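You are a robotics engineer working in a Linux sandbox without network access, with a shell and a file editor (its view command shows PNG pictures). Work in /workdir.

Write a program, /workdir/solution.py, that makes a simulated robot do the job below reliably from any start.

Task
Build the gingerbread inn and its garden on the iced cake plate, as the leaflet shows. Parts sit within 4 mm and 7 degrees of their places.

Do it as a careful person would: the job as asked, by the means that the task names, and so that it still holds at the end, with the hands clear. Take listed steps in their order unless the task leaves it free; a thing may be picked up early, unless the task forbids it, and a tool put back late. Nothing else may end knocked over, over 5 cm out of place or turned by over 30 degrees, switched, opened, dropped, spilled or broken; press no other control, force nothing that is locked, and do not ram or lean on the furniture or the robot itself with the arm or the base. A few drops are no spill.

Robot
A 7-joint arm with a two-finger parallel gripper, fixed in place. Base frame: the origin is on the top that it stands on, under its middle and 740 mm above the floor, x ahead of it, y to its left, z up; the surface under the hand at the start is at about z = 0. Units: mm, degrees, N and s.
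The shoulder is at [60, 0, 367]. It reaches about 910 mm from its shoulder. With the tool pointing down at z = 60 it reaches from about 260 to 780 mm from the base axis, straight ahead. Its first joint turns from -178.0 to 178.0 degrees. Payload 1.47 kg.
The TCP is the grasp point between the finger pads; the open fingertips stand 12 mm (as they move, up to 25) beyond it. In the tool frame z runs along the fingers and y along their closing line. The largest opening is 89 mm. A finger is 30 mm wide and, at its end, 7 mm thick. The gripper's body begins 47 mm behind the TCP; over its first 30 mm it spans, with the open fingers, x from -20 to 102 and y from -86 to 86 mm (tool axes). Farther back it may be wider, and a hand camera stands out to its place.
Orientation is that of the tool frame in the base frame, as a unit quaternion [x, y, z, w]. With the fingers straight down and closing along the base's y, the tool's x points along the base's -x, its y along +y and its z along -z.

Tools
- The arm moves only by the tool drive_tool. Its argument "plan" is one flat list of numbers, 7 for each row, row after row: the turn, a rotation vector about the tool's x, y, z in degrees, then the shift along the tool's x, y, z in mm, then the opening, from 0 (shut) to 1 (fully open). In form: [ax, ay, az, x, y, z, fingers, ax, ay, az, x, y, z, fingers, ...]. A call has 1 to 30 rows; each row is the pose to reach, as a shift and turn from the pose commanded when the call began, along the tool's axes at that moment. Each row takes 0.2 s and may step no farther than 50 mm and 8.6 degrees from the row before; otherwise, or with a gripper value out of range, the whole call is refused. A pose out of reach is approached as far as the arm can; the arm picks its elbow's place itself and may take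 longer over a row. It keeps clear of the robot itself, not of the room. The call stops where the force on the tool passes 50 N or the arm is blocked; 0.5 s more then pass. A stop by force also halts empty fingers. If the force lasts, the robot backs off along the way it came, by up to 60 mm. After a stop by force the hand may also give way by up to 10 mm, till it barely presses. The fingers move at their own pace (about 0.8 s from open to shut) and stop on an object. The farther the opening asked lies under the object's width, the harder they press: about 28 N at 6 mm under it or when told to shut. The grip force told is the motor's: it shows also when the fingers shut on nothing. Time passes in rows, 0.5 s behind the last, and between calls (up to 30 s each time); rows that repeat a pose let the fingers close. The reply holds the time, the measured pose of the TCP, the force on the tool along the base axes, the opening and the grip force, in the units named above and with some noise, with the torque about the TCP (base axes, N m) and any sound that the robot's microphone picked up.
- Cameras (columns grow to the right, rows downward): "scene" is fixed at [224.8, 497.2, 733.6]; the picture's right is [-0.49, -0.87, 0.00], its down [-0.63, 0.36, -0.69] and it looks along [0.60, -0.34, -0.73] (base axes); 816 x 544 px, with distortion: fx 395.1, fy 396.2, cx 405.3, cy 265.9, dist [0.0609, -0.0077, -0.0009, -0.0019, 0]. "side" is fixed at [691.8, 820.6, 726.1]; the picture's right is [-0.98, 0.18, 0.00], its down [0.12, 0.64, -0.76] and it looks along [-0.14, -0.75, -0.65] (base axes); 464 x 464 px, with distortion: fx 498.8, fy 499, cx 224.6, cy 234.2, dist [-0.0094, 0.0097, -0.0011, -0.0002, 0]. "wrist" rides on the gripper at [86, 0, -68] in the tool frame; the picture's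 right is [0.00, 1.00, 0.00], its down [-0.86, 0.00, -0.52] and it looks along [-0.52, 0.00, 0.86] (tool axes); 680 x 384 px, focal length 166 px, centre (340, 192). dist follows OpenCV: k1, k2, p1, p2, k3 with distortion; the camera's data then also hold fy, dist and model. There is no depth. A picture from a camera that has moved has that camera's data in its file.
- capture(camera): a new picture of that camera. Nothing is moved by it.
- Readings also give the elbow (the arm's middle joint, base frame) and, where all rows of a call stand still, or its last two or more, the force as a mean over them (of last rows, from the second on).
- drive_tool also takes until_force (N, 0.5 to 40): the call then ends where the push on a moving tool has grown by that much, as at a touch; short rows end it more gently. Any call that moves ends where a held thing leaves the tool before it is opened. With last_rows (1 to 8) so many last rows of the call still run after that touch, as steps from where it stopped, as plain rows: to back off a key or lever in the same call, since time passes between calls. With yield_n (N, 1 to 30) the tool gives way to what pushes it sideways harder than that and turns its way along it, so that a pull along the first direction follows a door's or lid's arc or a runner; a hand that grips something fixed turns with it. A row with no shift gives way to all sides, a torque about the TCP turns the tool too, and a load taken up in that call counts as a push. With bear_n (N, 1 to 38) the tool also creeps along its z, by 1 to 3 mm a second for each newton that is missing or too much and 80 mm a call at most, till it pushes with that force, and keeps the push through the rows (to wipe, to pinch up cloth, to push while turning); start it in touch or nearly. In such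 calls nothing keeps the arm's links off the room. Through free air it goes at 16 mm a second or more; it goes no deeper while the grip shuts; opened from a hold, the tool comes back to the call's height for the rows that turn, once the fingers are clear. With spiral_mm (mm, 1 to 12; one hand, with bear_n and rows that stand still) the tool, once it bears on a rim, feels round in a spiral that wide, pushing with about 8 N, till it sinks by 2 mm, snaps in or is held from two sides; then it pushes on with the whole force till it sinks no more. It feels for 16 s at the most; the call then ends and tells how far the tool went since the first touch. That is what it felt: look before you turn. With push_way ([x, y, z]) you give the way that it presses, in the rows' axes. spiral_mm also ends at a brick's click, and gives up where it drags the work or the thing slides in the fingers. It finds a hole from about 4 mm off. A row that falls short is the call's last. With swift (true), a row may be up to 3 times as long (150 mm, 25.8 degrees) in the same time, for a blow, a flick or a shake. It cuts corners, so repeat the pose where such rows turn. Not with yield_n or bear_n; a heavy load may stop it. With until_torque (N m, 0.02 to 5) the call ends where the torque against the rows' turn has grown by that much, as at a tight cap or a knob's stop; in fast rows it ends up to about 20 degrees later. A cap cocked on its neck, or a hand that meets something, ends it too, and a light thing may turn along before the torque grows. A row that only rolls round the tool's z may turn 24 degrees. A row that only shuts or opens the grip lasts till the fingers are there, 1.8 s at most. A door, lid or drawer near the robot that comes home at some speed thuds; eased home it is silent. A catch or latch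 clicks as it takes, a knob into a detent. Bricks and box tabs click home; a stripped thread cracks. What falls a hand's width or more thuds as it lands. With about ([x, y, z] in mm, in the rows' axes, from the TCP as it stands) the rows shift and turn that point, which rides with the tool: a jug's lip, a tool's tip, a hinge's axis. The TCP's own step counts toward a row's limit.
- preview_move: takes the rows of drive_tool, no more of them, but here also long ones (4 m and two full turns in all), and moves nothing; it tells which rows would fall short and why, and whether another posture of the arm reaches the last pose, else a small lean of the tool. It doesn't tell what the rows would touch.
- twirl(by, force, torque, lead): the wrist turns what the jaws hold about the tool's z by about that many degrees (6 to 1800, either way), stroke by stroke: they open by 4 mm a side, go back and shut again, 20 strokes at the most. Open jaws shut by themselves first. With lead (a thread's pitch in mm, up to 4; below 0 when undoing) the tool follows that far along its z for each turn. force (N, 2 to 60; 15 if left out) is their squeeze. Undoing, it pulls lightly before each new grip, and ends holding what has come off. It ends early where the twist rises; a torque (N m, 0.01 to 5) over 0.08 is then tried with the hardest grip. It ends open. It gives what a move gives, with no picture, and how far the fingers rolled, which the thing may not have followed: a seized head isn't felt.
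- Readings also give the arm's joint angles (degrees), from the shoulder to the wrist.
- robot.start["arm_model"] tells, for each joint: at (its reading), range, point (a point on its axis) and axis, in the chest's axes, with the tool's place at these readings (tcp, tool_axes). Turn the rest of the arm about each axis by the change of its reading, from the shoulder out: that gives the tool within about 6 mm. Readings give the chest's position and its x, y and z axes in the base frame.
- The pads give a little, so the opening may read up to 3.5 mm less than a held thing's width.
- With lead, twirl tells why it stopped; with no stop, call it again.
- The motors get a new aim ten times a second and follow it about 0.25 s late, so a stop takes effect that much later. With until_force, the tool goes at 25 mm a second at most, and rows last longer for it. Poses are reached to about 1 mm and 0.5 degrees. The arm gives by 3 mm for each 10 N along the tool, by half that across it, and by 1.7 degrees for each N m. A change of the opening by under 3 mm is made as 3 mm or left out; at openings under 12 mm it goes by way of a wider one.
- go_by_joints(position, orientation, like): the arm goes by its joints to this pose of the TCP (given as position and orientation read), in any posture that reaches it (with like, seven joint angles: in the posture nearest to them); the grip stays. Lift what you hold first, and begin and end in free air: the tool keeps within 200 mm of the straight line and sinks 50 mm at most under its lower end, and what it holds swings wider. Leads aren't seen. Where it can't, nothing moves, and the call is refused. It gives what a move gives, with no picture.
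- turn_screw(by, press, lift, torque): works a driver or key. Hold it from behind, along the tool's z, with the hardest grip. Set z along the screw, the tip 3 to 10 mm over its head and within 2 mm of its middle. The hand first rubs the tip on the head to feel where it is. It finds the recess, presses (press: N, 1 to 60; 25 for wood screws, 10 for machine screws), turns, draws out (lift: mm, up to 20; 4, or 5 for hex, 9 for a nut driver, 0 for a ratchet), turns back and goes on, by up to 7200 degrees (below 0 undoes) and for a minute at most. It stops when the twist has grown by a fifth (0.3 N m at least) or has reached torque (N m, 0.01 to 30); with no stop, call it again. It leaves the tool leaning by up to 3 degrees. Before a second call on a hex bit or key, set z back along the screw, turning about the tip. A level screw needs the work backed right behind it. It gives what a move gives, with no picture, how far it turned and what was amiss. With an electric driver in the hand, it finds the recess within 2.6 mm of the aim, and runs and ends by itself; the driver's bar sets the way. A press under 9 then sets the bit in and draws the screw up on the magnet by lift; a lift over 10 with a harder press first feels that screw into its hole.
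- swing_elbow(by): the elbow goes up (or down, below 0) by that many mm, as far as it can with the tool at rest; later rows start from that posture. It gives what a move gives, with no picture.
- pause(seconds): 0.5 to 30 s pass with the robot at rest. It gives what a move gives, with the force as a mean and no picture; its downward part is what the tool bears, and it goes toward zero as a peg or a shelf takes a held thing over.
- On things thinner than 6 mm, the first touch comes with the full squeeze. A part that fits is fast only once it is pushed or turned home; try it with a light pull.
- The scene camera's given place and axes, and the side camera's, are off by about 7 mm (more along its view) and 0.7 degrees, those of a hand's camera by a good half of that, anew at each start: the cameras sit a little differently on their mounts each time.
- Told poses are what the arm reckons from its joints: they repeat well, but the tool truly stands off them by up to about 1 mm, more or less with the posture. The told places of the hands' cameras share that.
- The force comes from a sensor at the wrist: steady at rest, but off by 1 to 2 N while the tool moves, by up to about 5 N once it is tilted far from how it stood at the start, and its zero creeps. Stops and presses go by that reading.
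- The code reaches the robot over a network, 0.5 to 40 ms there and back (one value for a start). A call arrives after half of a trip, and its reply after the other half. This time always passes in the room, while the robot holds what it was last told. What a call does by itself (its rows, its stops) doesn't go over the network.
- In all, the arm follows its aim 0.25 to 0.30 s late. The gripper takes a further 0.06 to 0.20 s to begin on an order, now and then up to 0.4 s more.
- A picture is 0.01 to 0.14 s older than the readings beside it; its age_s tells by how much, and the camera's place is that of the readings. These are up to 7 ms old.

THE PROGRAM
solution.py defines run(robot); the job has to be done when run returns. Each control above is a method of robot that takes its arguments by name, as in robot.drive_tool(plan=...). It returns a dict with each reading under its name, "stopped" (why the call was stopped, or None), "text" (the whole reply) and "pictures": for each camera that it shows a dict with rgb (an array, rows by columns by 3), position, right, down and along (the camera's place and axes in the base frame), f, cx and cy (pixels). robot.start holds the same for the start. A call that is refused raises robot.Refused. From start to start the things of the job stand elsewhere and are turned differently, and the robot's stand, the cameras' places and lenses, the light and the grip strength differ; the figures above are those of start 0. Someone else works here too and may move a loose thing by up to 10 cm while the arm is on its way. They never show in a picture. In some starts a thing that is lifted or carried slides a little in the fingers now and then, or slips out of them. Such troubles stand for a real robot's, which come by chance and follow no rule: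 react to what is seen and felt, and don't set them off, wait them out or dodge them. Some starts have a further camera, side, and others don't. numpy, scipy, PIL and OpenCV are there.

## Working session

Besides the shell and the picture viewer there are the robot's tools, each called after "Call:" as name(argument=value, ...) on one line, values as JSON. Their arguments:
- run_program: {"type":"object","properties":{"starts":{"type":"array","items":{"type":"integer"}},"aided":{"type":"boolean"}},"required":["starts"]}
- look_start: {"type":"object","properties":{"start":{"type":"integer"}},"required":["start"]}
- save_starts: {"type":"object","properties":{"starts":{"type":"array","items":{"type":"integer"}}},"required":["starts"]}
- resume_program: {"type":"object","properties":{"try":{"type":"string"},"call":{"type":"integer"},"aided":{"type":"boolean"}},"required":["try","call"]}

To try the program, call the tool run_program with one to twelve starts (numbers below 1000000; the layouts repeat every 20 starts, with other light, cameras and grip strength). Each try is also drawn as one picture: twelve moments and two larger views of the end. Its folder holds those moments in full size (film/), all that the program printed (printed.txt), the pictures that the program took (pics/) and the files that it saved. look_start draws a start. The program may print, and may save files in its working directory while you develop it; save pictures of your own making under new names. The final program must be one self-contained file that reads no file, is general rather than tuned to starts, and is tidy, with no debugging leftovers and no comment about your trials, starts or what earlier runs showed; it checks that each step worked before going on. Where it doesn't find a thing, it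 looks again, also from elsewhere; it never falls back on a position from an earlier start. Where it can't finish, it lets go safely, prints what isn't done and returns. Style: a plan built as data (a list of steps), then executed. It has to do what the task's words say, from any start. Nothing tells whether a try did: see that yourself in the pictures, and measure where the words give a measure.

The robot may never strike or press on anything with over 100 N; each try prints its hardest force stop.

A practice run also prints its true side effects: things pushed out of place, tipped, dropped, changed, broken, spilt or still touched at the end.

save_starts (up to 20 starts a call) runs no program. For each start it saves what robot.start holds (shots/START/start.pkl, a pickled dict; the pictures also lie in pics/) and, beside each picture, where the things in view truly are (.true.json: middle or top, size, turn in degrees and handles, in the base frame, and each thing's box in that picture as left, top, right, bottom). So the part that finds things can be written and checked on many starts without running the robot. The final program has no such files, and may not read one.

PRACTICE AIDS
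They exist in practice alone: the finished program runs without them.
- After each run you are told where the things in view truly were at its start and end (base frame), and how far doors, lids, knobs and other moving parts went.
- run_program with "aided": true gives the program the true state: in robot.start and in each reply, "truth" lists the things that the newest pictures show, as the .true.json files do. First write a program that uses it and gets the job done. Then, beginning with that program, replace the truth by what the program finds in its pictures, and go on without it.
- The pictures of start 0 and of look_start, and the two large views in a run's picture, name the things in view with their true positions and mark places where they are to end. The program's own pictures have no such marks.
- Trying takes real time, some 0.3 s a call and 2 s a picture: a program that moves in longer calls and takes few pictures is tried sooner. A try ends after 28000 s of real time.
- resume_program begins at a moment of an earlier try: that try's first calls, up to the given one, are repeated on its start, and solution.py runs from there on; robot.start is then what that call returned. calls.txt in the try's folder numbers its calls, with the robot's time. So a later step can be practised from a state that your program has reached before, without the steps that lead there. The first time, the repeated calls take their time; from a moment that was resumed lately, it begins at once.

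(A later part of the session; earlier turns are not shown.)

View /workdir/v/a.png

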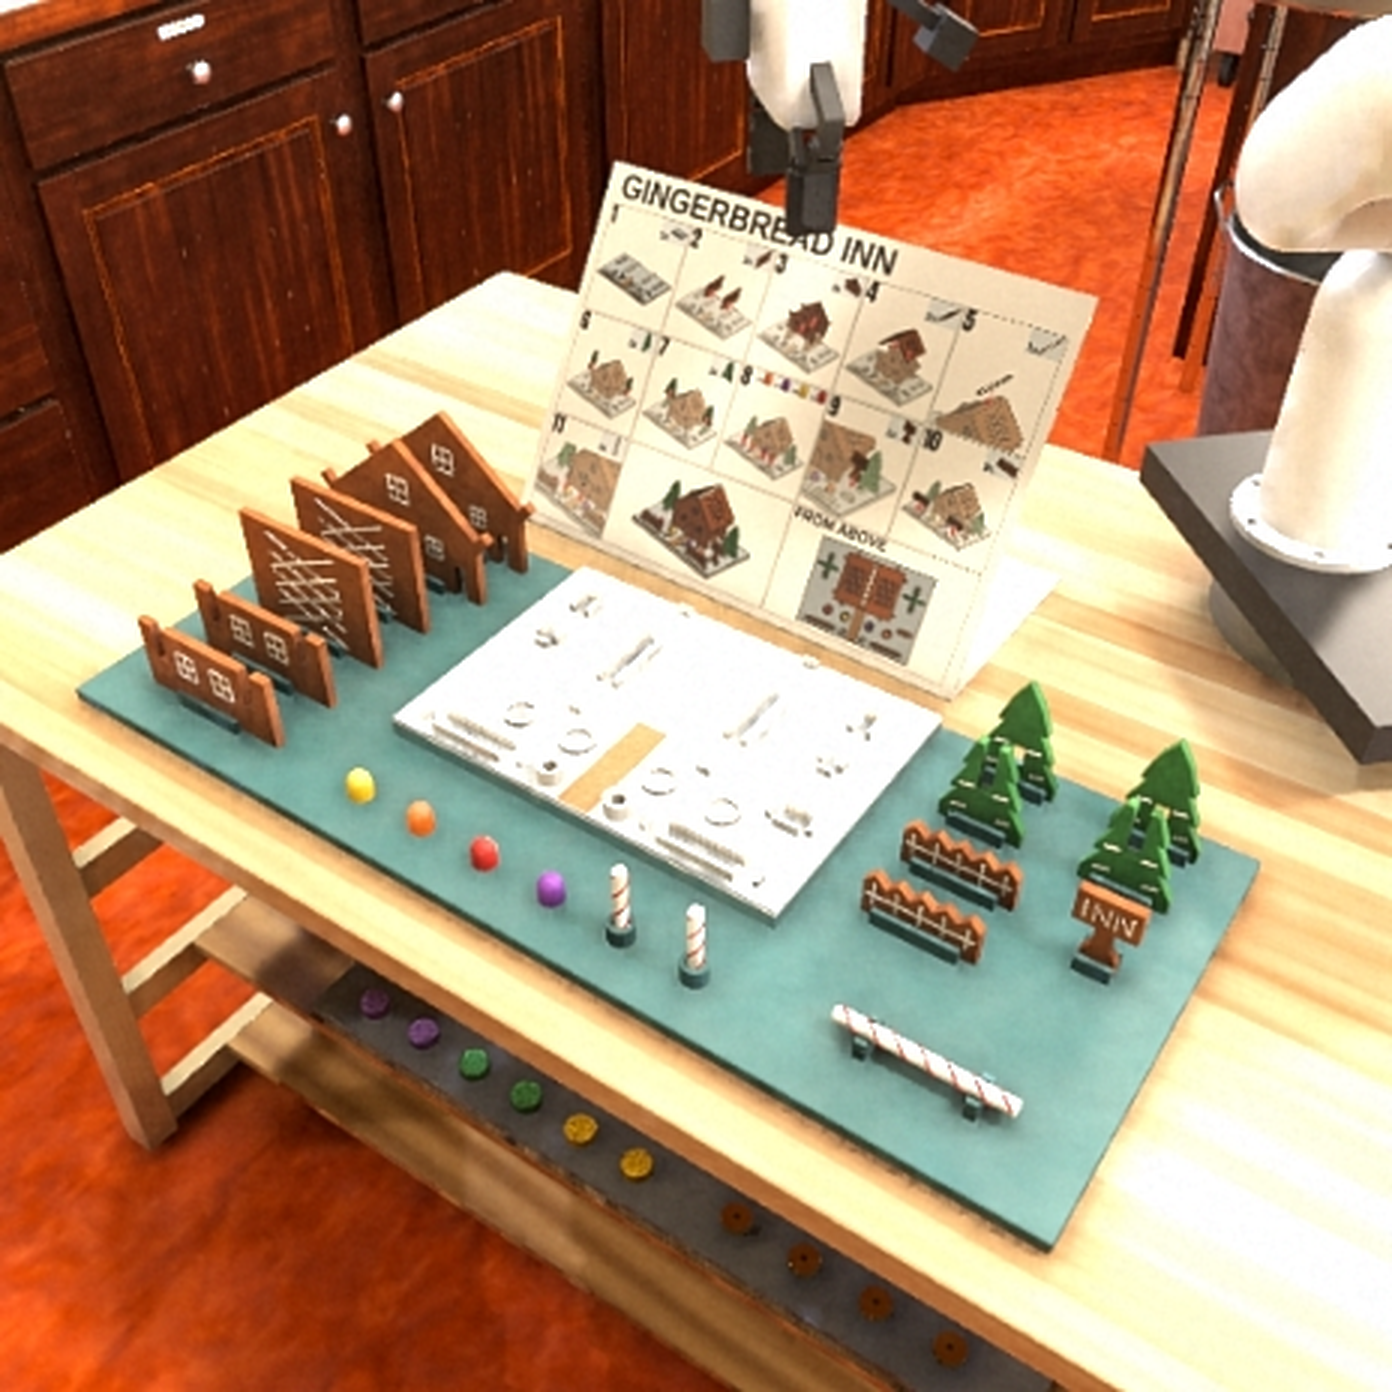

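View /workdir/v/b.png

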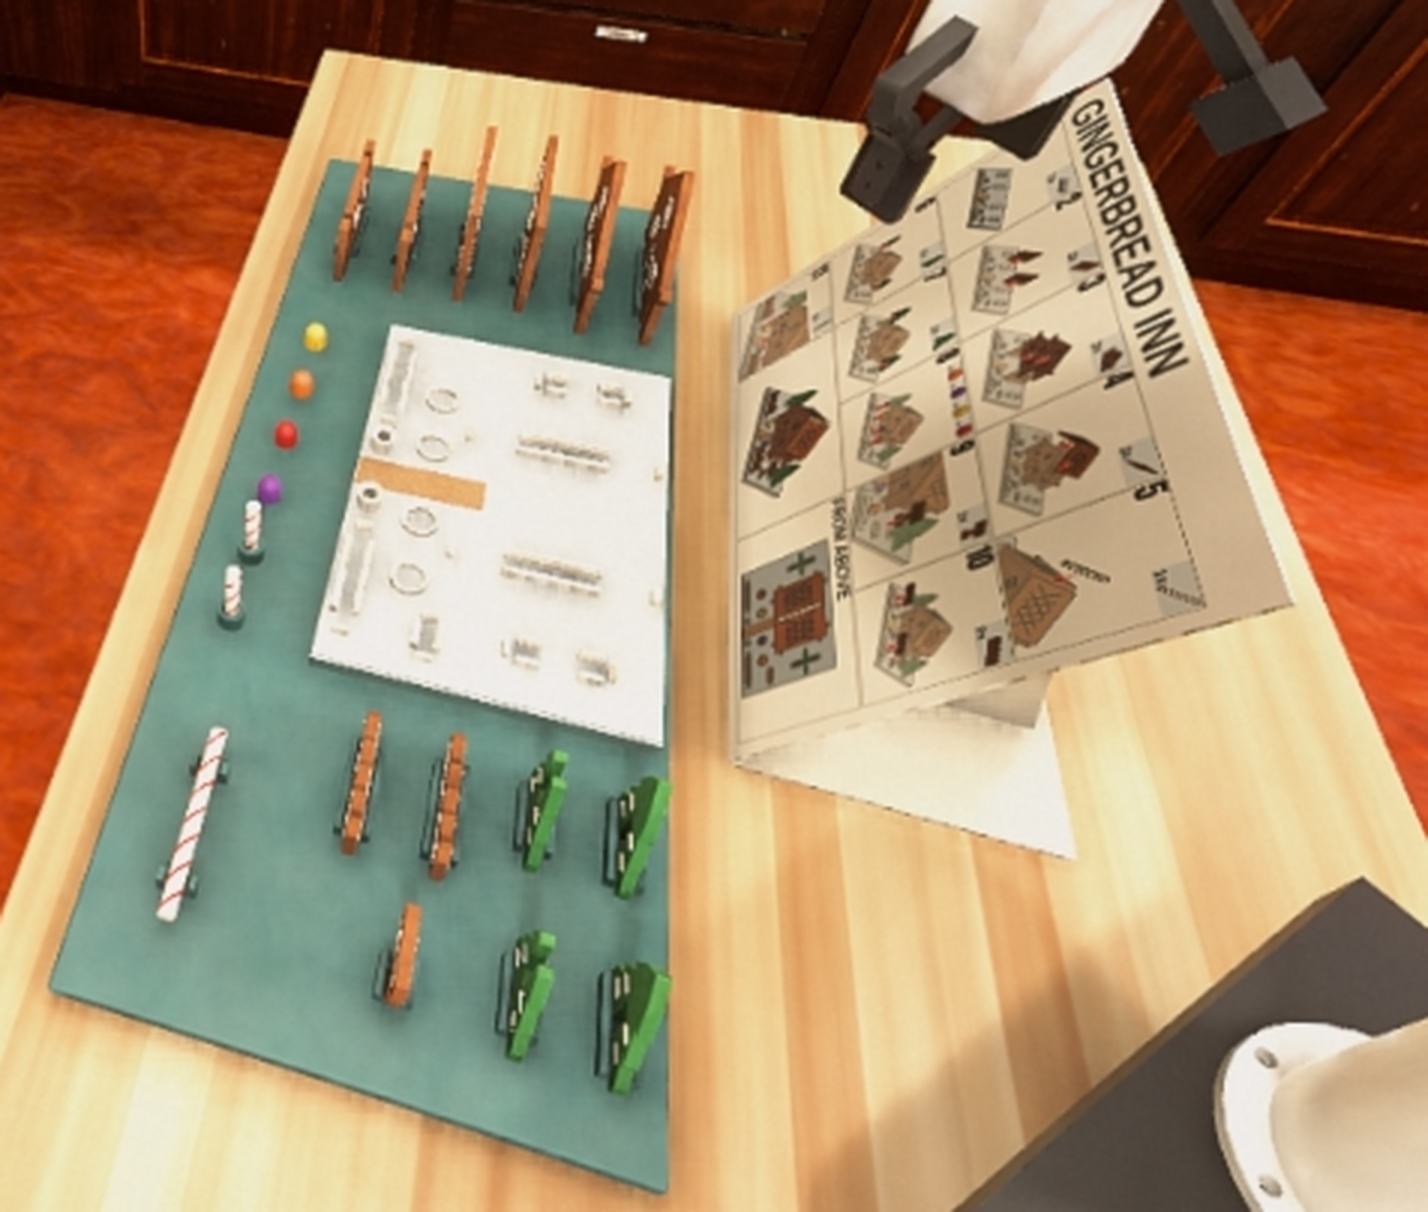

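```bash
cd /workdir && cat > lay.py <<'E'
import json,glob,pickle,numpy as np
for s in range(20):
    try: st=pickle.load(open(f'shots/{s}/start.pkl','rb'))
    except: continue
    ths={}
    for f in glob.glob(f'shots/{s}/pics/*.true.json'):
        for th in json.load(open(f))['things']:
            ths[(th['name'],tuple(th['centre']))]=th
    pl=[t for t in ths.values() if 'plate' in t['name']][0]
    a=np.radians(pl['yaw']); R=np.array([[np.cos(a),np.sin(a)],[-np.sin(a),np.cos(a)]])
    b=R@(-np.array(pl['centre'][:2]))
    print('==',s,list(st['pictures']),'plate',pl['centre'],pl['yaw'],'base in plate',b.round(), 'maxr',max(np.hypot(*t['centre'][:2]) for t in ths.values()).round(),'minr',min(np.hypot(*t['centre'][:2]) for t in ths.values()).round(), 'start',st['position'])
    out=[]
    for t in sorted(ths.values(),key=lambda t:t['name']):
        p=R@(np.array(t['centre'][:2])-pl['centre'][:2])
        if s<2 or 'gingerb' not in t['name'] and 'fir' not in t['name'] and 'short' not in t['name'] and 'plate' not in t['name']: out.append(f"{t['name'][-10:]}({p[0]:.0f},{p[1]:.0f},{t['centre'][2]:.0f})"+str(t['size']))
    print('   ',' '.join(out))
E
python3 lay.py
python3 -c "
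from PIL import Image
import os
ss=[s for s in range(20) if os.path.exists(f'shots/{s}/start.pkl')]
W=Image.new('RGB',(5*400,4*400))
for i,s in enumerate(ss):
    W.paste(Image.open(f'shots/{s}/pics/000_side.png').resize((400,400)),((i%5)*400,(i//5)*400))
W.save('v/a.png')
W=Image.new('RGB',(4*510,5*340))
for i,s in enumerate(ss):
    W.paste(Image.open(f'shots/{s}/pics/000_scene.png').resize((510,340)),((i%4)*510,(i//4)*340))
W.save('v/b.png')
"
```

```text
== 0 ['scene', 'wrist', 'side'] plate [559.0, 43.0, 29.0] 135.0 base in plate [365. 426.] maxr 876.0 minr 337.0 start [457.9, -69.5, 360.9]
    read fence(235,-13,32)[80.0, 8.0, 36.0] read fence(234,-64,32)[80.0, 8.0, 36.0] read gable(-279,95,77)[178.0, 8.0, 125.0] read gable(-281,43,77)[178.0, 8.0, 125.0] bread roof(-281,-9,62)[125.0, 8.0, 96.0] bread roof(-281,-61,62)[125.0, 8.0, 96.0]  side wall(-281,-113,44)[130.0, 8.0, 60.0]  side wall(-282,-165,44)[130.0, 8.0, 60.0] bread sign(334,-28,45)[42.0, 8.0, 61.0] cake plate(0,0,29)[320.0, 224.0, 29.0] ir biscuit(226,91,60)[60.0, 8.0, 92.0] ir biscuit(325,91,60)[60.0, 8.0, 92.0] mint stick(83,-171,44)[9.0, 9.0, 60.0] mint stick(139,-171,44)[9.0, 9.0, 60.0] ir biscuit(225,40,52)[60.0, 8.0, 76.0] ir biscuit(325,38,52)[60.0, 8.0, 76.0]
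== 1 ['scene', 'wrist', 'side'] plate [249.0, 438.0, 29.0] 96.0 base in plate [-410.  293.] maxr 810.0 minr 238.0 start [-86.7, 367.9, 363.3]
    read fence(235,-13,32)[80.0, 8.0, 36.0] read fence(236,-64,32)[80.0, 8.0, 36.0] read gable(-280,94,77)[178.0, 8.0, 125.0] read gable(-279,41,77)[178.0, 8.0, 125.0] bread roof(-280,-11,62)[125.0, 8.0, 96.0] bread roof(-280,-63,62)[125.0, 8.0, 96.0]  side wall(-280,-114,44)[130.0, 8.0, 60.0]  side wall(-280,-167,44)[130.0, 8.0, 60.0] bread sign(335,-26,45)[42.0, 8.0, 61.0] cake plate(0,0,29)[320.0, 224.0, 29.0] ir biscuit(226,92,60)[60.0, 8.0, 92.0] ir biscuit(325,91,60)[60.0, 8.0, 92.0] mint stick(85,-171,44)[9.0, 9.0, 60.0] mint stick(140,-171,44)[9.0, 9.0, 60.0] ir biscuit(225,40,52)[60.0, 8.0, 76.0] ir biscuit(326,39,52)[60.0, 8.0, 76.0]
== 2 ['scene', 'wrist', 'side'] plate [360.0, 350.0, 29.0] 91.0 base in plate [-344.  366.] maxr 783.0 minr 280.0 start [186.3, 398.7, 259.8]
    
== 3 ['scene', 'wrist', 'side'] plate [325.0, -348.0, 29.0] 0.0 base in plate [-325.  348.] maxr 759.0 minr 256.0 start [182.8, -306.2, 346.1]
    
== 4 ['scene', 'wrist', 'side'] plate [423.0, -309.0, 29.0] -7.0 base in plate [-458.  255.] maxr 841.0 minr 241.0 start [377.6, -367.5, 308.7]
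    
== 5 ['scene', 'wrist', 'side'] plate [579.0, 84.0, 29.0] 140.0 base in plate [390. 437.] maxr 901.0 minr 351.0 start [424.9, -183.6, 306.0]
    
== 6 ['scene', 'wrist', 'side'] plate [523.0, 28.0, 29.0] 40.0 base in plate [-419.  315.] maxr 826.0 minr 262.0 start [433.1, 313.1, 317.2]
    
== 7 ['scene', 'wrist', 'side'] plate [510.0, 36.0, 29.0] 48.0 base in plate [-368.  355.] maxr 800.0 minr 275.0 start [241.5, 283.7, 319.5]
    
== 8 ['scene', 'wrist', 'side'] plate [285.0, -408.0, 29.0] 2.0 base in plate [-271.  418.] maxr 752.0 minr 322.0 start [342.2, -293.7, 286.5]
    
== 10 ['scene', 'wrist', 'side'] plate [552.0, -10.0, 29.0] 138.0 base in plate [417. 362.] maxr 874.0 minr 286.0 start [411.5, 321.5, 285.5]
    
== 11 ['scene', 'wrist', 'side'] plate [377.0, 350.0, 29.0] 93.0 base in plate [-330.  395.] maxr 786.0 minr 307.0 start [17.6, 442.2, 334.4]
    
== 12 ['scene', 'wrist', 'side'] plate [559.0, 9.0, 29.0] 140.0 base in plate [422. 366.] maxr 882.0 minr 288.0 start [485.4, 223.1, 254.4]
    
== 13 ['scene', 'wrist', 'side'] plate [357.0, -374.0, 29.0] 5.0 base in plate [-323.  404.] maxr 784.0 minr 316.0 start [230.2, -285.0, 300.8]
    
== 14 ['scene', 'wrist', 'side'] plate [333.0, -377.0, 29.0] -2.0 base in plate [-346.  365.] maxr 785.0 minr 278.0 start [241.3, -344.0, 292.7]
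    
== 15 ['scene', 'wrist', 'side'] plate [329.0, -397.0, 29.0] 2.0 base in plate [-315.  408.] maxr 782.0 minr 316.0 start [154.2, -353.2, 313.0]
    
== 16 ['scene', 'wrist', 'side'] plate [579.0, 95.0, 29.0] 141.0 base in plate [390. 438.] maxr 903.0 minr 351.0 start [454.6, 88.6, 312.6]
    
== 17 ['scene', 'wrist', 'side'] plate [388.0, 348.0, 29.0] 87.0 base in plate [-368.  369.] maxr 806.0 minr 290.0 start [454.9, 84.3, 299.4]
    
== 18 ['scene', 'wrist', 'side'] plate [412.0, -360.0, 29.0] 1.0 base in plate [-406.  367.] maxr 837.0 minr 303.0 start [437.3, -151.3, 358.8]
    
== 19 ['scene', 'wrist', 'side'] plate [585.0, 12.0, 29.0] 131.0 base in plate [375. 449.] maxr 899.0 minr 359.0 start [357.9, -175.4, 293.8]
    
```

View /workdir/v/a.png

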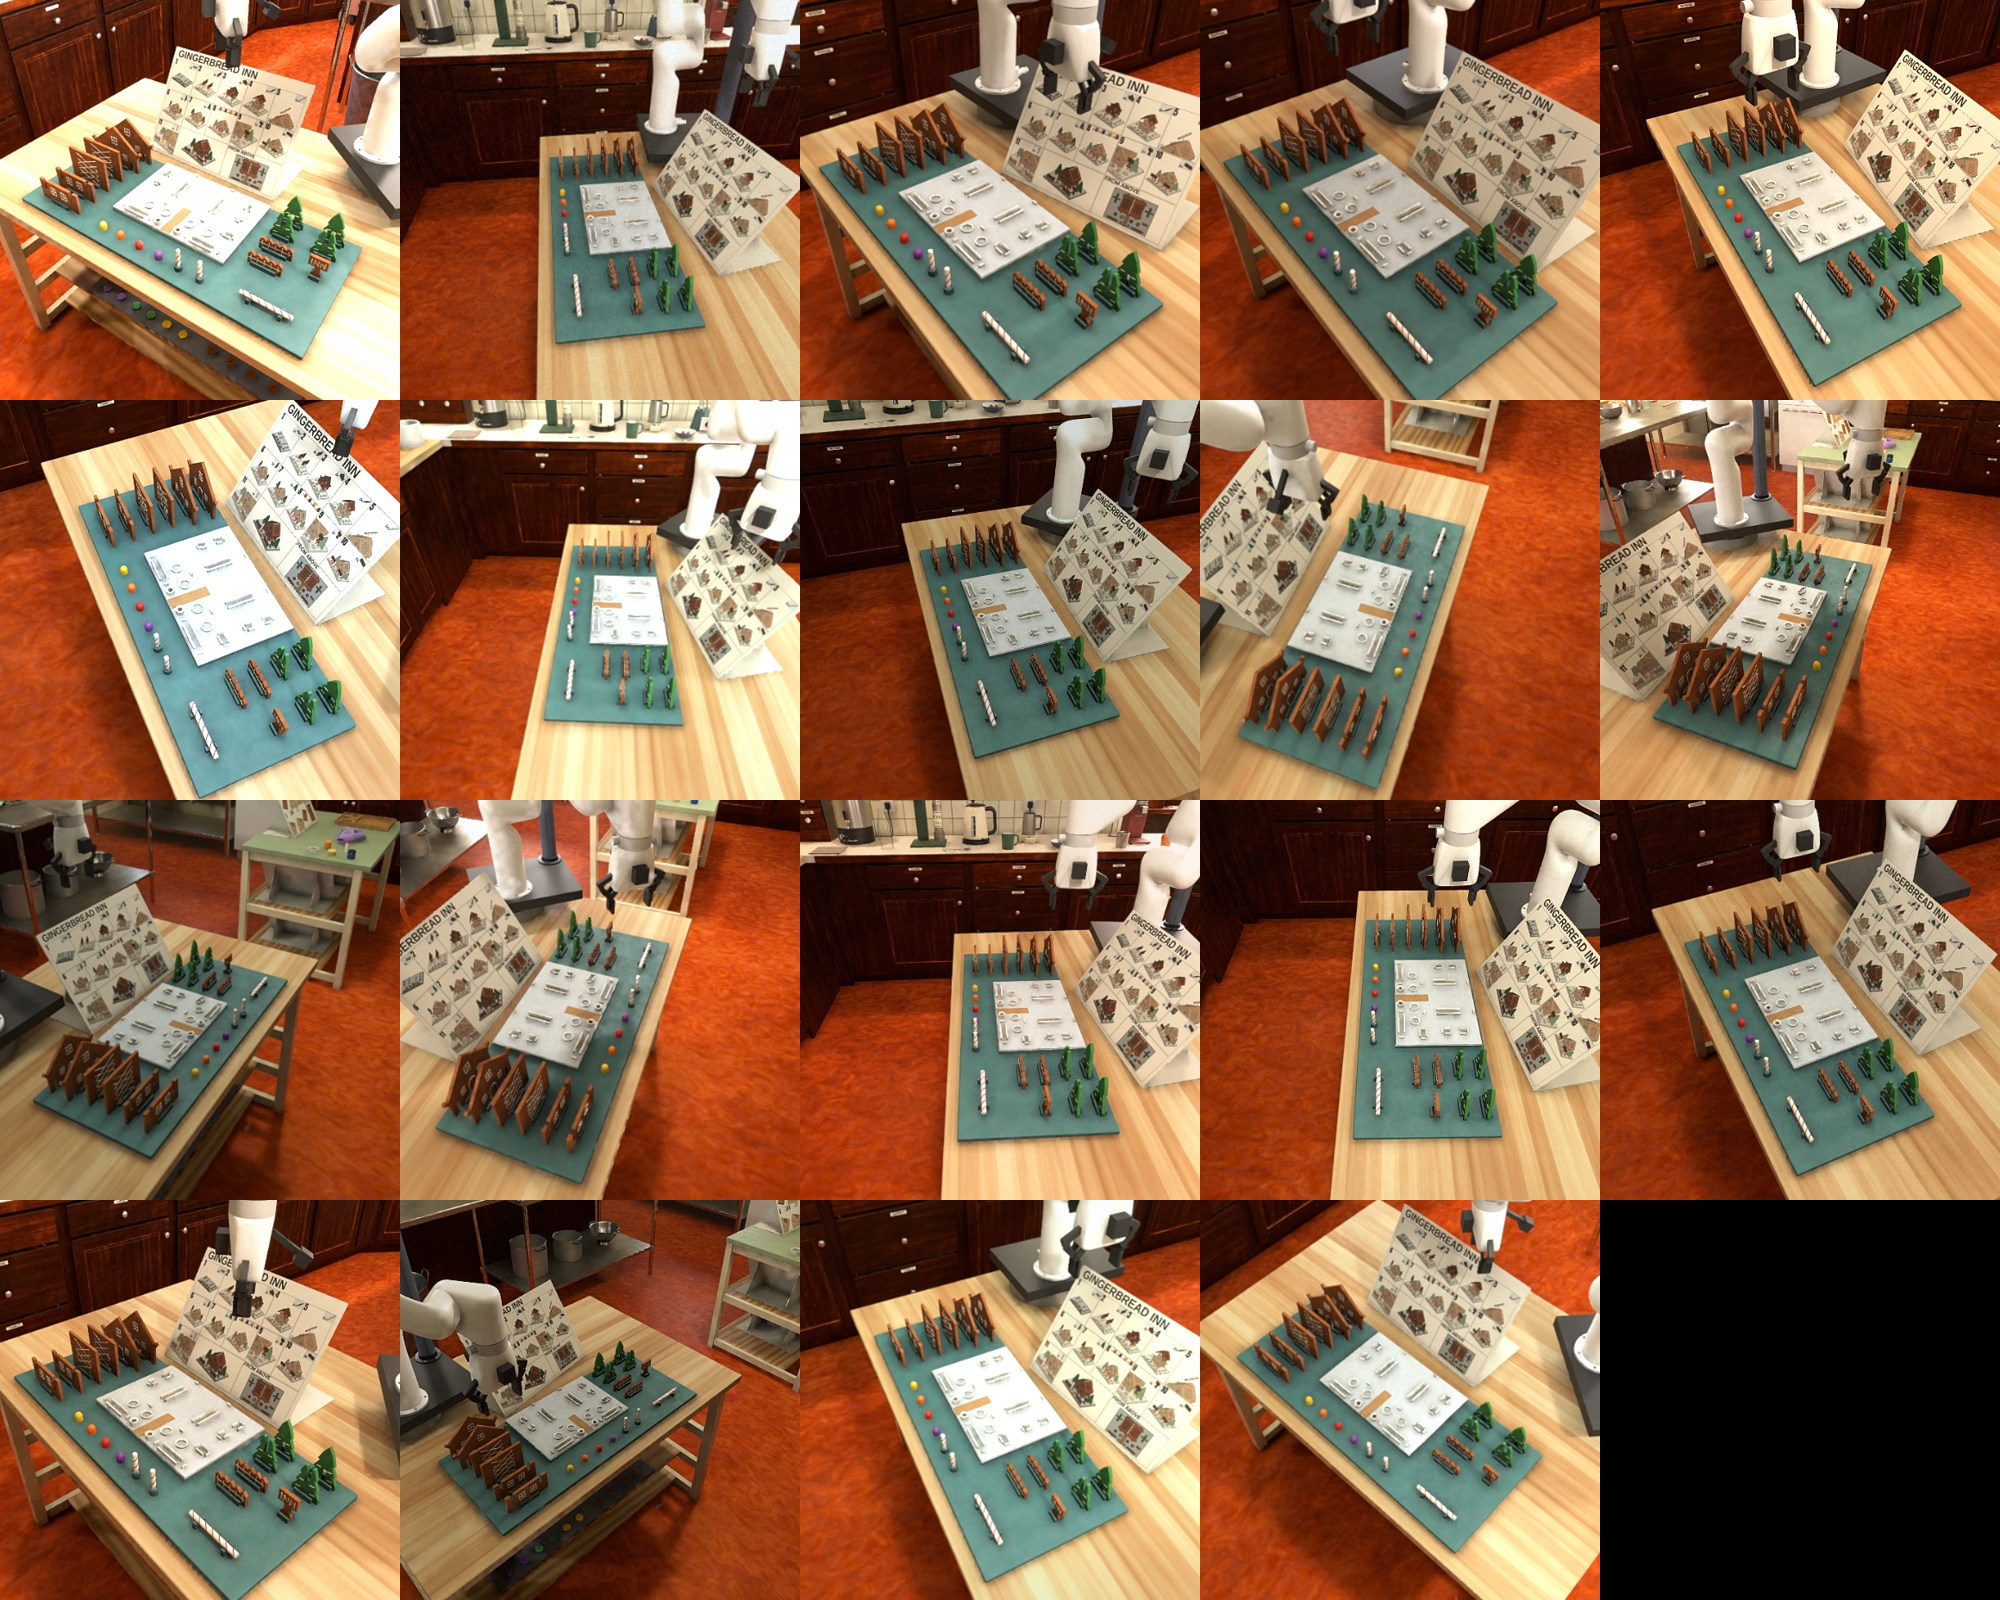

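View /workdir/v/b.png

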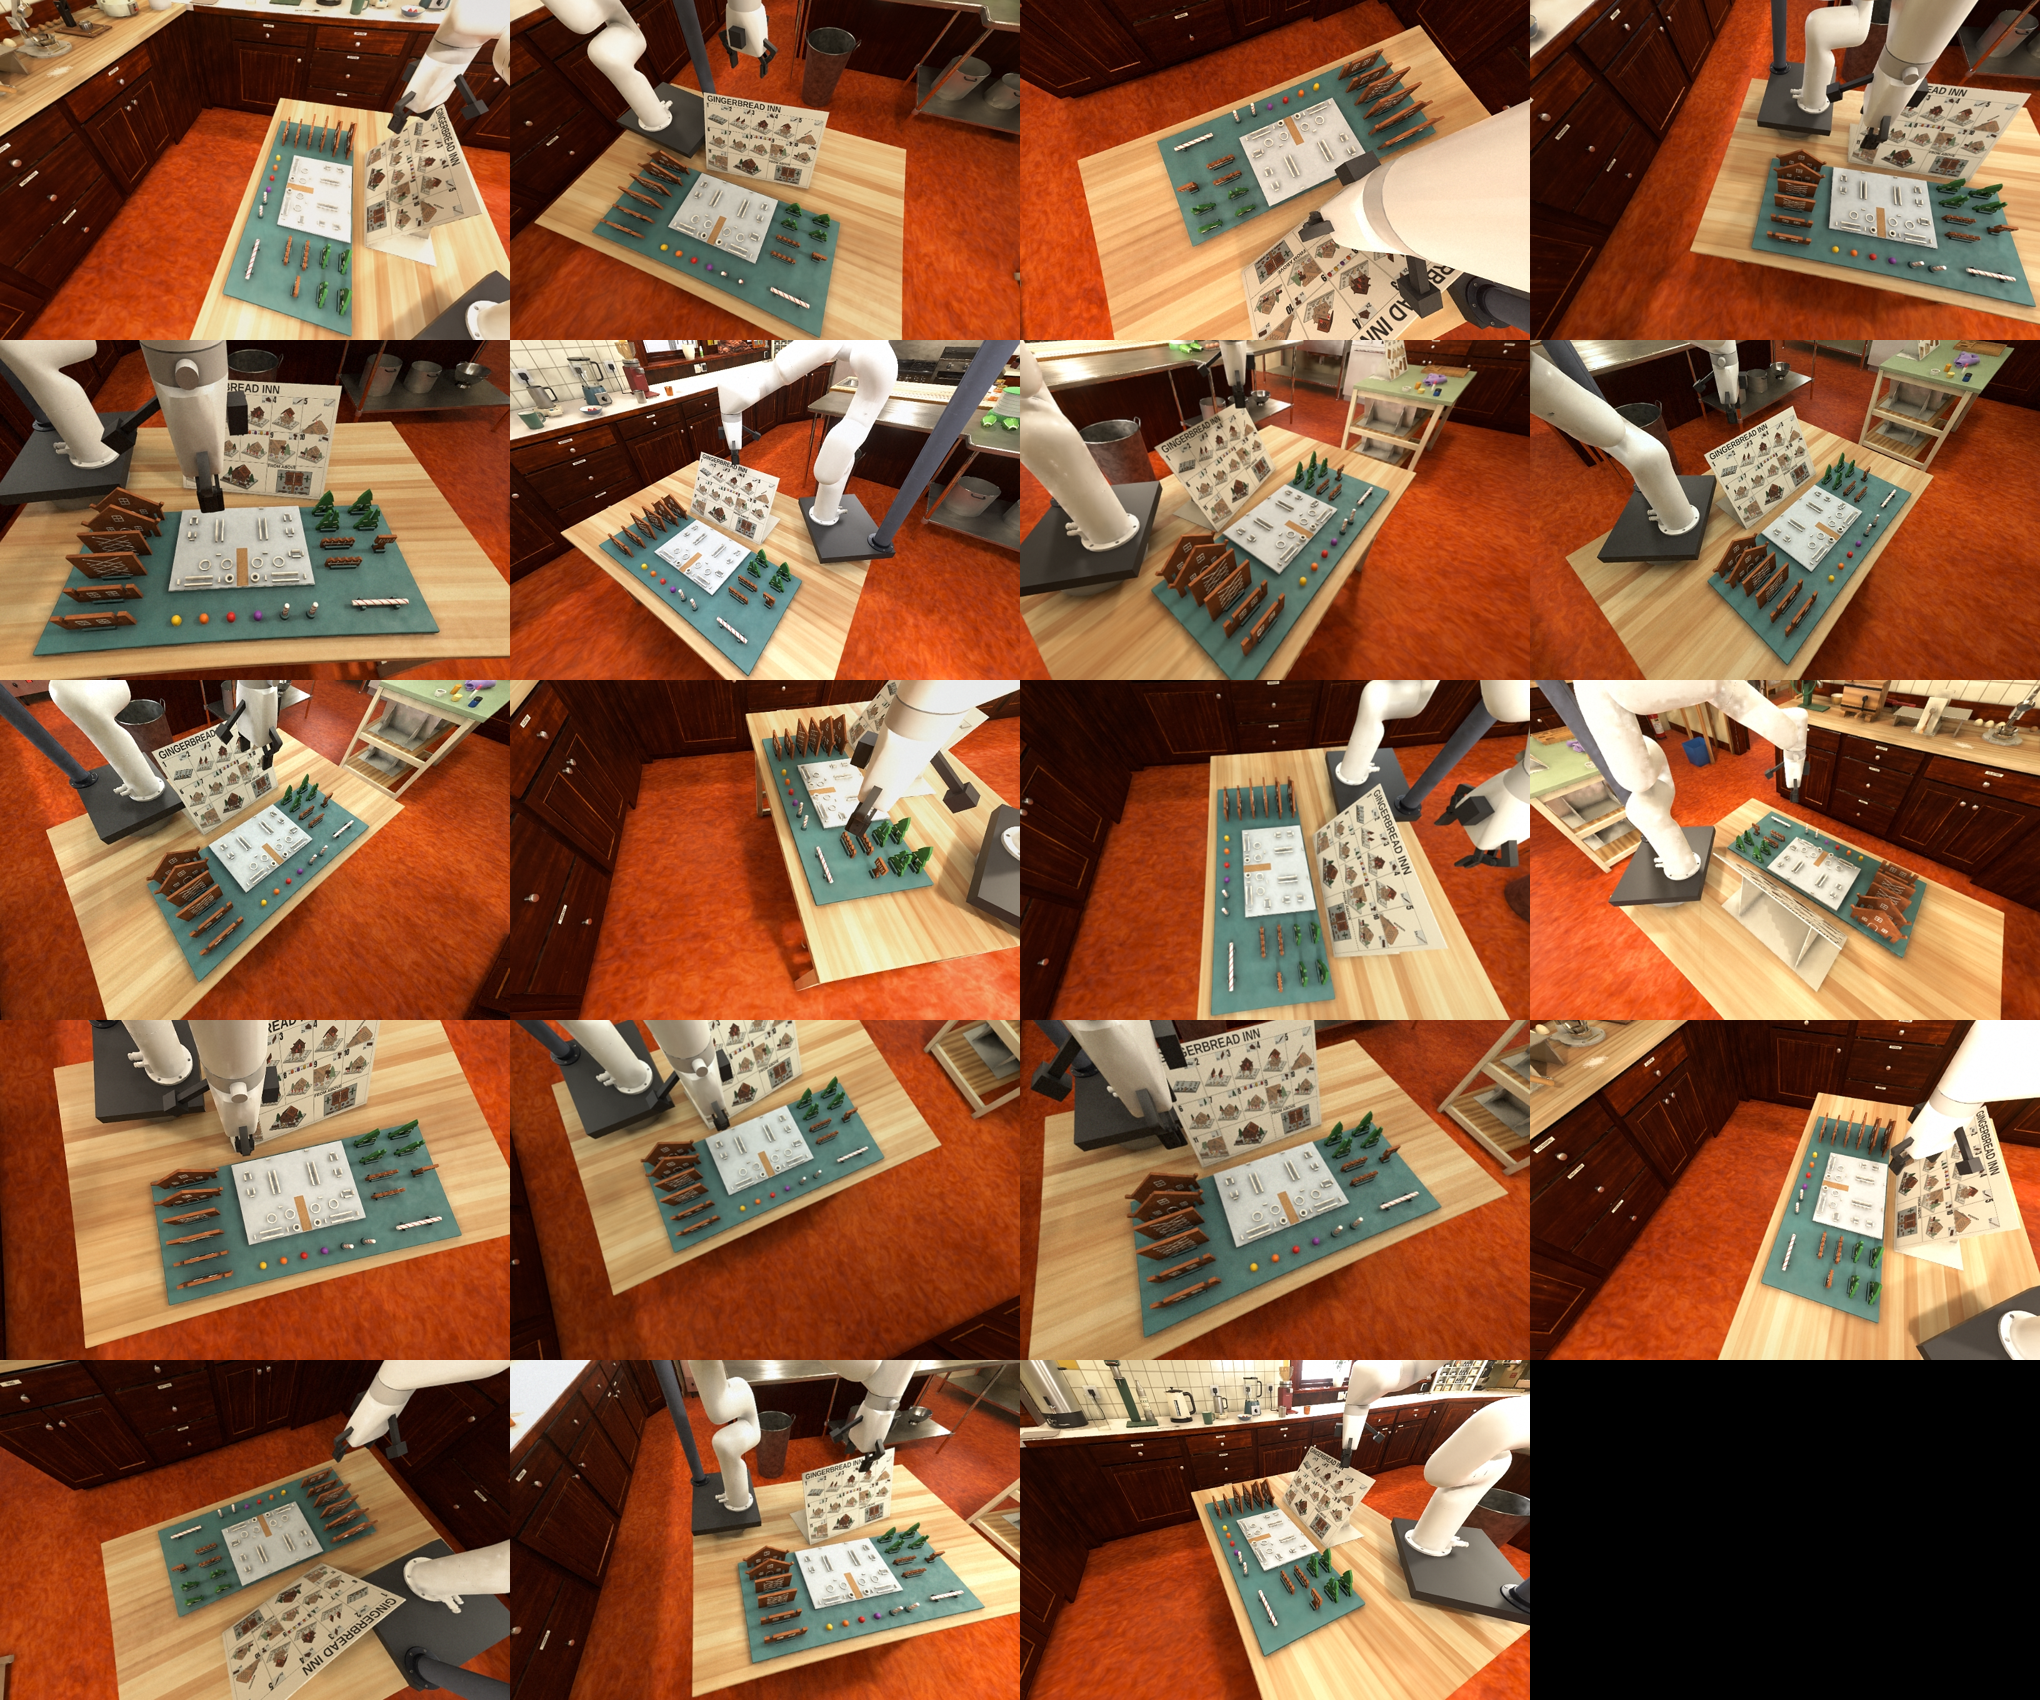

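```bash
cd /workdir && cat > dev.py <<'E'
import json,glob,pickle,os,numpy as np,cv2
from PIL import Image
from scipy.spatial.transform import Rotation as Rot
np.set_printoptions(precision=2,suppress=True,linewidth=170)
STARTS=[s for s in range(20) if s!=9]
def start(s): return pickle.load(open(f'shots/{s}/start.pkl','rb'))
def things(s):
    ths={}
    for f in glob.glob(f'shots/{s}/pics/*.true.json'):
        for th in json.load(open(f))['things']: ths[(th['name'],tuple(th['centre']))]=th
    return list(ths.values())
def Tz(x,y,a,z=0):
    T=np.eye(4);T[:3,:3]=Rot.from_euler('z',a,degrees=True).as_matrix();T[:3,3]=x,y,z;return T
def plateT(s):
    pl=[t for t in things(s) if 'plate' in t['name']][0]
    return Tz(*pl['centre'][:2],pl['yaw'])
def ap(T,p): return np.asarray(p,float)@T[:3,:3].T+T[:3,3]
def proj(c,P):
    P=np.asarray(P,float)-c['position'];R=np.array([c['right'],c['down'],c['along']])
    q=P@R.T;x=q[...,0]/q[...,2];y=q[...,1]/q[...,2]
    if 'dist' in c:
        k1,k2,p1,p2,k3=c['dist'];r2=x*x+y*y;g=1+r2*(k1+r2*(k2+r2*k3))
        x,y=x*g+2*p1*x*y+p2*(r2+2*x*x),y*g+p1*(r2+2*y*y)+2*p2*x*y
    return np.stack([c['f']*x+c['cx'],c.get('fy',c['f'])*y+c['cy']],-1)
def loadpic(p):
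    c=json.load(open(p[:-4]+'.json'));c['rgb']=np.array(Image.open(p).convert('RGB'))
    for k in('position','right','down','along'):c[k]=np.array(c[k])
    return c
def ortho(c,T,o,u,v,w,h,res,interp=cv2.INTER_CUBIC):
    U,V=np.meshgrid((np.arange(int(w/res))+.5)*res,(np.arange(int(h/res))+.5)*res)
    P=np.array(o,float)+U[...,None]*np.array(u,float)+V[...,None]*np.array(v,float)
    m=(proj(c,ap(T,P))-0.5).astype(np.float32)
    return cv2.remap(c['rgb'],m[...,0],m[...,1],interp)
def save(im,n='a'): Image.fromarray(np.clip(im,0,255).astype(np.uint8)).save(f'v/{n}.png')
def grid(ims,n):
    h=max(i.shape[0] for i in ims);w=max(i.shape[1] for i in ims)
    G=np.zeros((h*((len(ims)+n-1)//n),w*n,3),np.uint8)
    for k,i in enumerate(ims):G[k//n*h:k//n*h+i.shape[0],k%n*w:k%n*w+i.shape[1]]=i
    return G
E
cat > t.py <<'E'
from dev import *
from scipy.optimize import least_squares
s=start(0);T=plateT(0)
sc,si=s['pictures']['scene'],s['pictures']['side']
for a,b in [((616,162),(1110,78)),((1097,298),(1293,603)),((952,697),(735,765))]:
    a=np.array(a)/3;b=np.array(b)/3+(340,140)
    r=least_squares(lambda p:np.r_[proj(si,ap(T,p))-a,proj(sc,ap(T,p))-b],[0,200,100]);print(r.x,r.fun)
for a,b in [((78,692),(330,159)),((1050,1245),(50,985)),((1259,862),(667,1188)),((393,718),(392,326)),((775,917),(310,656)),((942,717),(662,743)),((584,566),(670,379))]:
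    a=np.array(a)/3;b=np.array(b)/3+(340,140)
    r=least_squares(lambda p:np.r_[proj(si,ap(T,p))-a,proj(sc,ap(T,p))-b],[0,200,100]);print(r.x,r.fun)
ims=[]
for k in STARTS:
    s=start(k);T=plateT(k)
    c=s['pictures']['side']
    t=np.radians(25)
    ims.append(ortho(c,T,(-220,165+300*np.sin(t),300*np.cos(t)),(1,0,0),(0,-np.sin(t),-np.cos(t)),440,320,1.2))
save(grid(ims,5))
E
python3 t.py
```

```text
[-255.52  306.36  284.97] [-1.32 -3.45 -0.53  2.9 ]
[155.75 288.86 284.1 ] [-1.48 -2.52 -0.54  1.77]
[152.93 144.39  33.54] [-1.71 -2.21 -0.88  2.19]
[-365.32 -208.66   39.11] [-1.65 -3.26 -1.27  4.67]
[ 384.73 -216.33   37.96] [-3.26 -2.83 -2.06  3.79]
[386.05 100.2   40.82] [-2.96 -2.81 -1.39  2.6 ]
[-144.39 -115.16   54.72] [-1.62 -2.75 -1.12  3.61]
[ 164.61 -119.66   52.46] [-2.24 -2.75 -1.44  3.47]
[165.8  95.2  57.5] [-2.15 -2.77 -1.14  2.82]
[-143.56  100.64   56.51] [-1.52 -2.65 -0.87  2.91]
```

View /workdir/v/a.png

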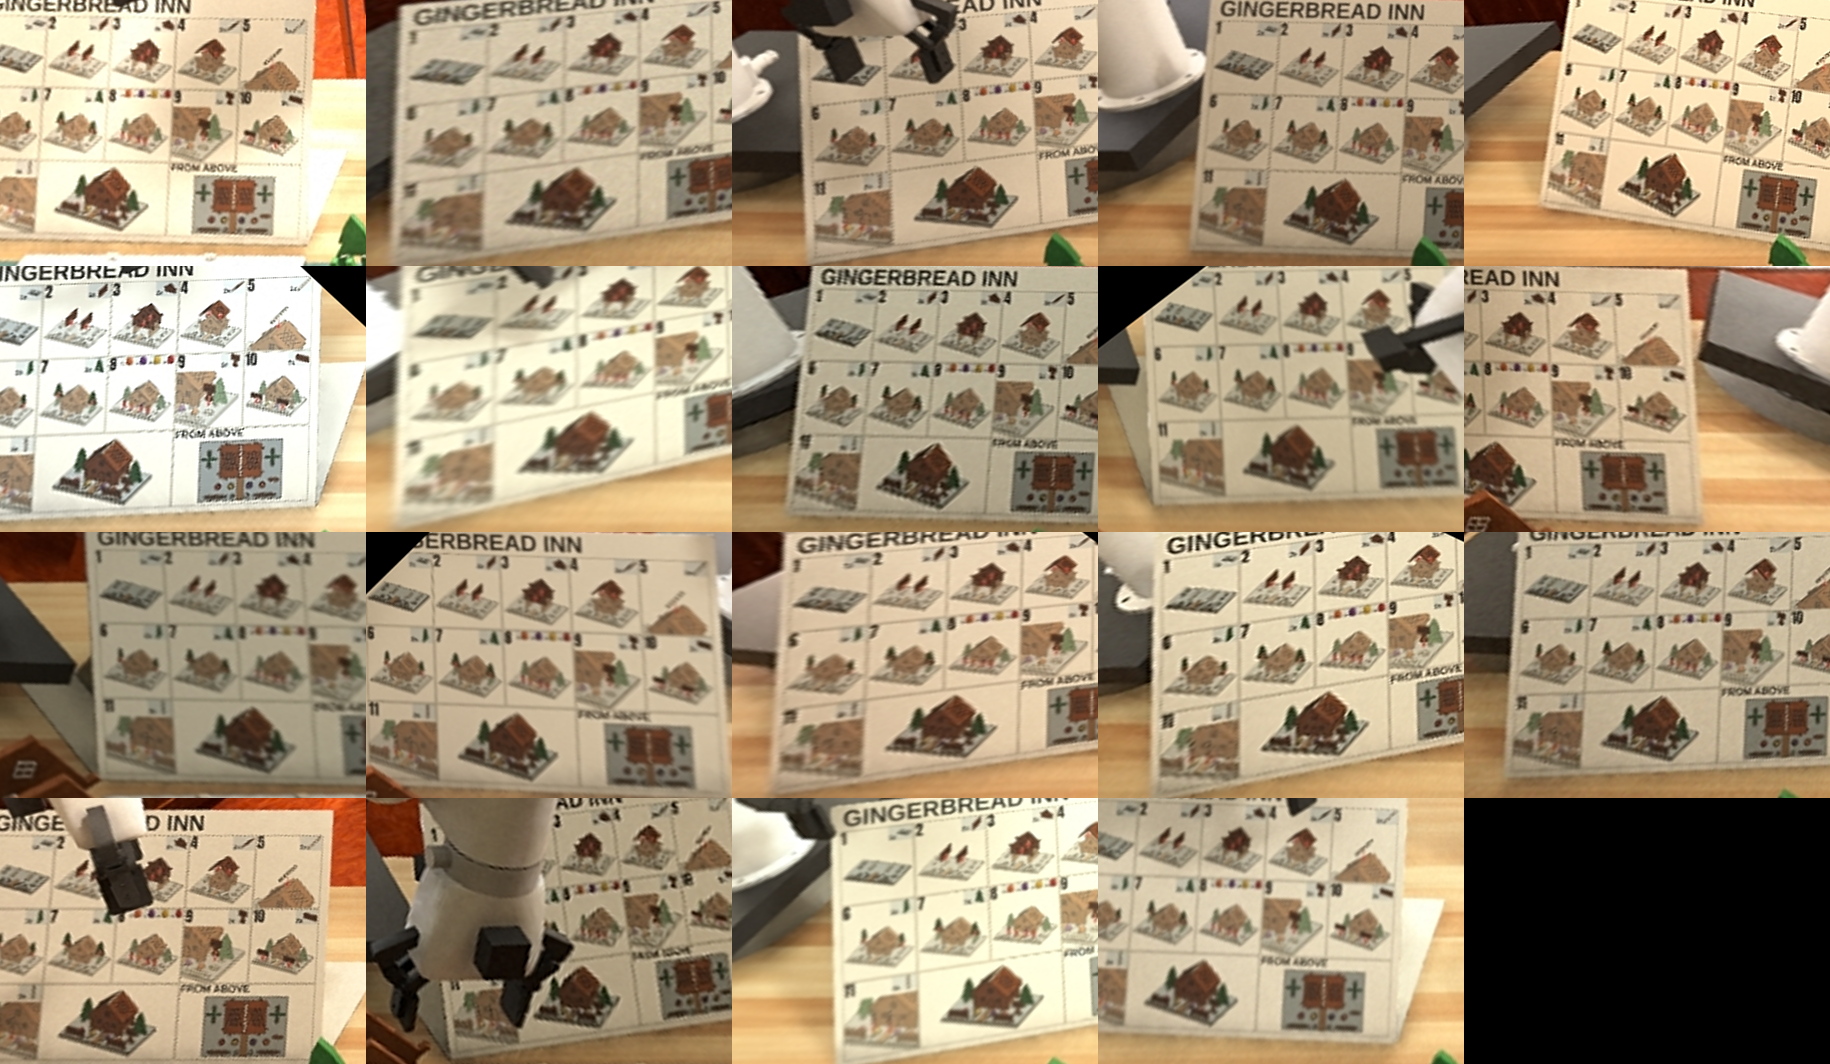

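```bash
cd /workdir && cat > xbase.py <<'E'
import numpy as np, pickle, time
from scipy.spatial.transform import Rotation as Rot
np.set_printoptions(precision=2,suppress=True,linewidth=170)
def mk(R,p):
    T=np.eye(4);T[:3,:3]=R;T[:3,3]=p;return T
def rot(ax,a): return Rot.from_euler(ax,a,degrees=True).as_matrix()
def down(yaw=0,pitch=0,roll=0):
    return rot('z',yaw)@np.diag([-1.,1,-1])@rot('y',pitch)@rot('x',roll)
def pose(r): return mk(Rot.from_quat(r['orientation']).as_matrix(),r['position'])
inv=np.linalg.inv
class X:
    def __init__(s,robot):
        s.r=robot;s.cmd=pose(robot.start);s.g=1.;s.log=[];s.last=robot.start
        pl=[t for t in robot.start['truth'] if 'plate' in t['name']]
        if pl: s.P=mk(rot('z',pl[0]['yaw']),[*pl[0]['centre'][:2],0])
    def rows(s,Ts,g=None,**k):
        if g is not None:s.g=g
        plan=[]
        for T in Ts:
            D=inv(s.cmd)@T
            plan+=[*np.degrees(Rot.from_matrix(D[:3,:3]).as_rotvec()),*D[:3,3],s.g]
        r=s.r.drive_tool(plan=[float(v) for v in plan],**k)
        s.cmd=Ts[-1] if not r['stopped'] else pose(r)
        s.last=r
        e=inv(Ts[-1])@pose(r)
        print('t',r['t'],'at',(inv(s.P)@pose(r))[:3,3],'err',e[:3,3],np.degrees(Rot.from_matrix(e[:3,:3]).as_rotvec()),'F',r['contact_force'],'w',r['grip_width'],r['gripper_force'],r['stopped'],r['joint angles'],list(r.get('pictures',{})))
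        return r
    def go(s,R,p,g=None,step=40,hold=1,**k):
        T=s.P@mk(R,p);A=s.cmd
        rv=Rot.from_matrix(A[:3,:3].T@T[:3,:3]).as_rotvec();d=T[:3,3]-A[:3,3]
        n=max(1,int(np.ceil(max(np.linalg.norm(d)/step,np.degrees(np.linalg.norm(rv))/8))))
        Ts=[mk(A[:3,:3]@Rot.from_rotvec(rv*i/n).as_matrix(),A[:3,3]+d*i/n) for i in range(1,n+1)]+[T]*hold
        for i in range(0,len(Ts),30): r=s.rows(Ts[i:i+30],g,**k)
        return r
    def cam(s,R,c,**k):
        return s.go(R,np.array(c)-R@[86,0,-68],**k)
    def shot(s,name,cam='wrist'):
        r=s.r.capture(camera=cam);r['name']=name;r['P']=s.P;s.log.append(r)
        pickle.dump(s.log,open('log.pkl','wb'));return r
E
cat > x1.py <<'E'
def run(robot):
    x=X(robot)
    print(robot.start['truth'])
    p=(inv(x.P)@x.cmd)[:3,3]
    x.go(down(0),[p[0],0,330])
    print(x.last['text'],x.last.keys())
    x.cam(down(90,31),[0,-20,330]);r=x.shot('plate')
    print(r['text'],r.keys())
    for cx in(-90,0,90):
        x.cam(down(90,31),[cx,-20,190]);x.shot('plate')
    for cx in(90,0,-90):
        x.cam(down(90,10),[cx,-110,170]);x.shot('plate')
    x.go(down(90,0),[0,0,250])
    for cy,cz in((120,300),(75,215),(40,170)):
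        for cx in(-10,110,230):
            x.cam(down(90,-15 if cz>200 else -5),[cx,cy,cz]);x.shot('leaf')
        x.cam(down(90,-15),[110,cy-40,cz+20])
    x.go(down(90,0),[0,0,250])
    x.cam(down(90,-15),[-280,-290,150]);x.shot('wall')
    x.cam(down(90,0),[-280,-230,230]);x.shot('wall')
    x.cam(down(90,0),[-280,-90,280]);x.shot('wall')
    x.cam(down(90,-10),[-30,-270,150]);x.shot('gum')
    x.cam(down(90,-10),[110,-270,180]);x.shot('stick')
    x.cam(down(90,-10),[280,-270,170]);x.shot('ridge')
    x.cam(down(90,-10),[280,-160,170]);x.shot('fence')
    x.cam(down(90,-10),[280,-80,210]);x.shot('fir')
    x.cam(down(90,31),[280,0,220]);x.shot('fir')
E
cat xbase.py x1.py > solution.py
```

```text
(no output)
```

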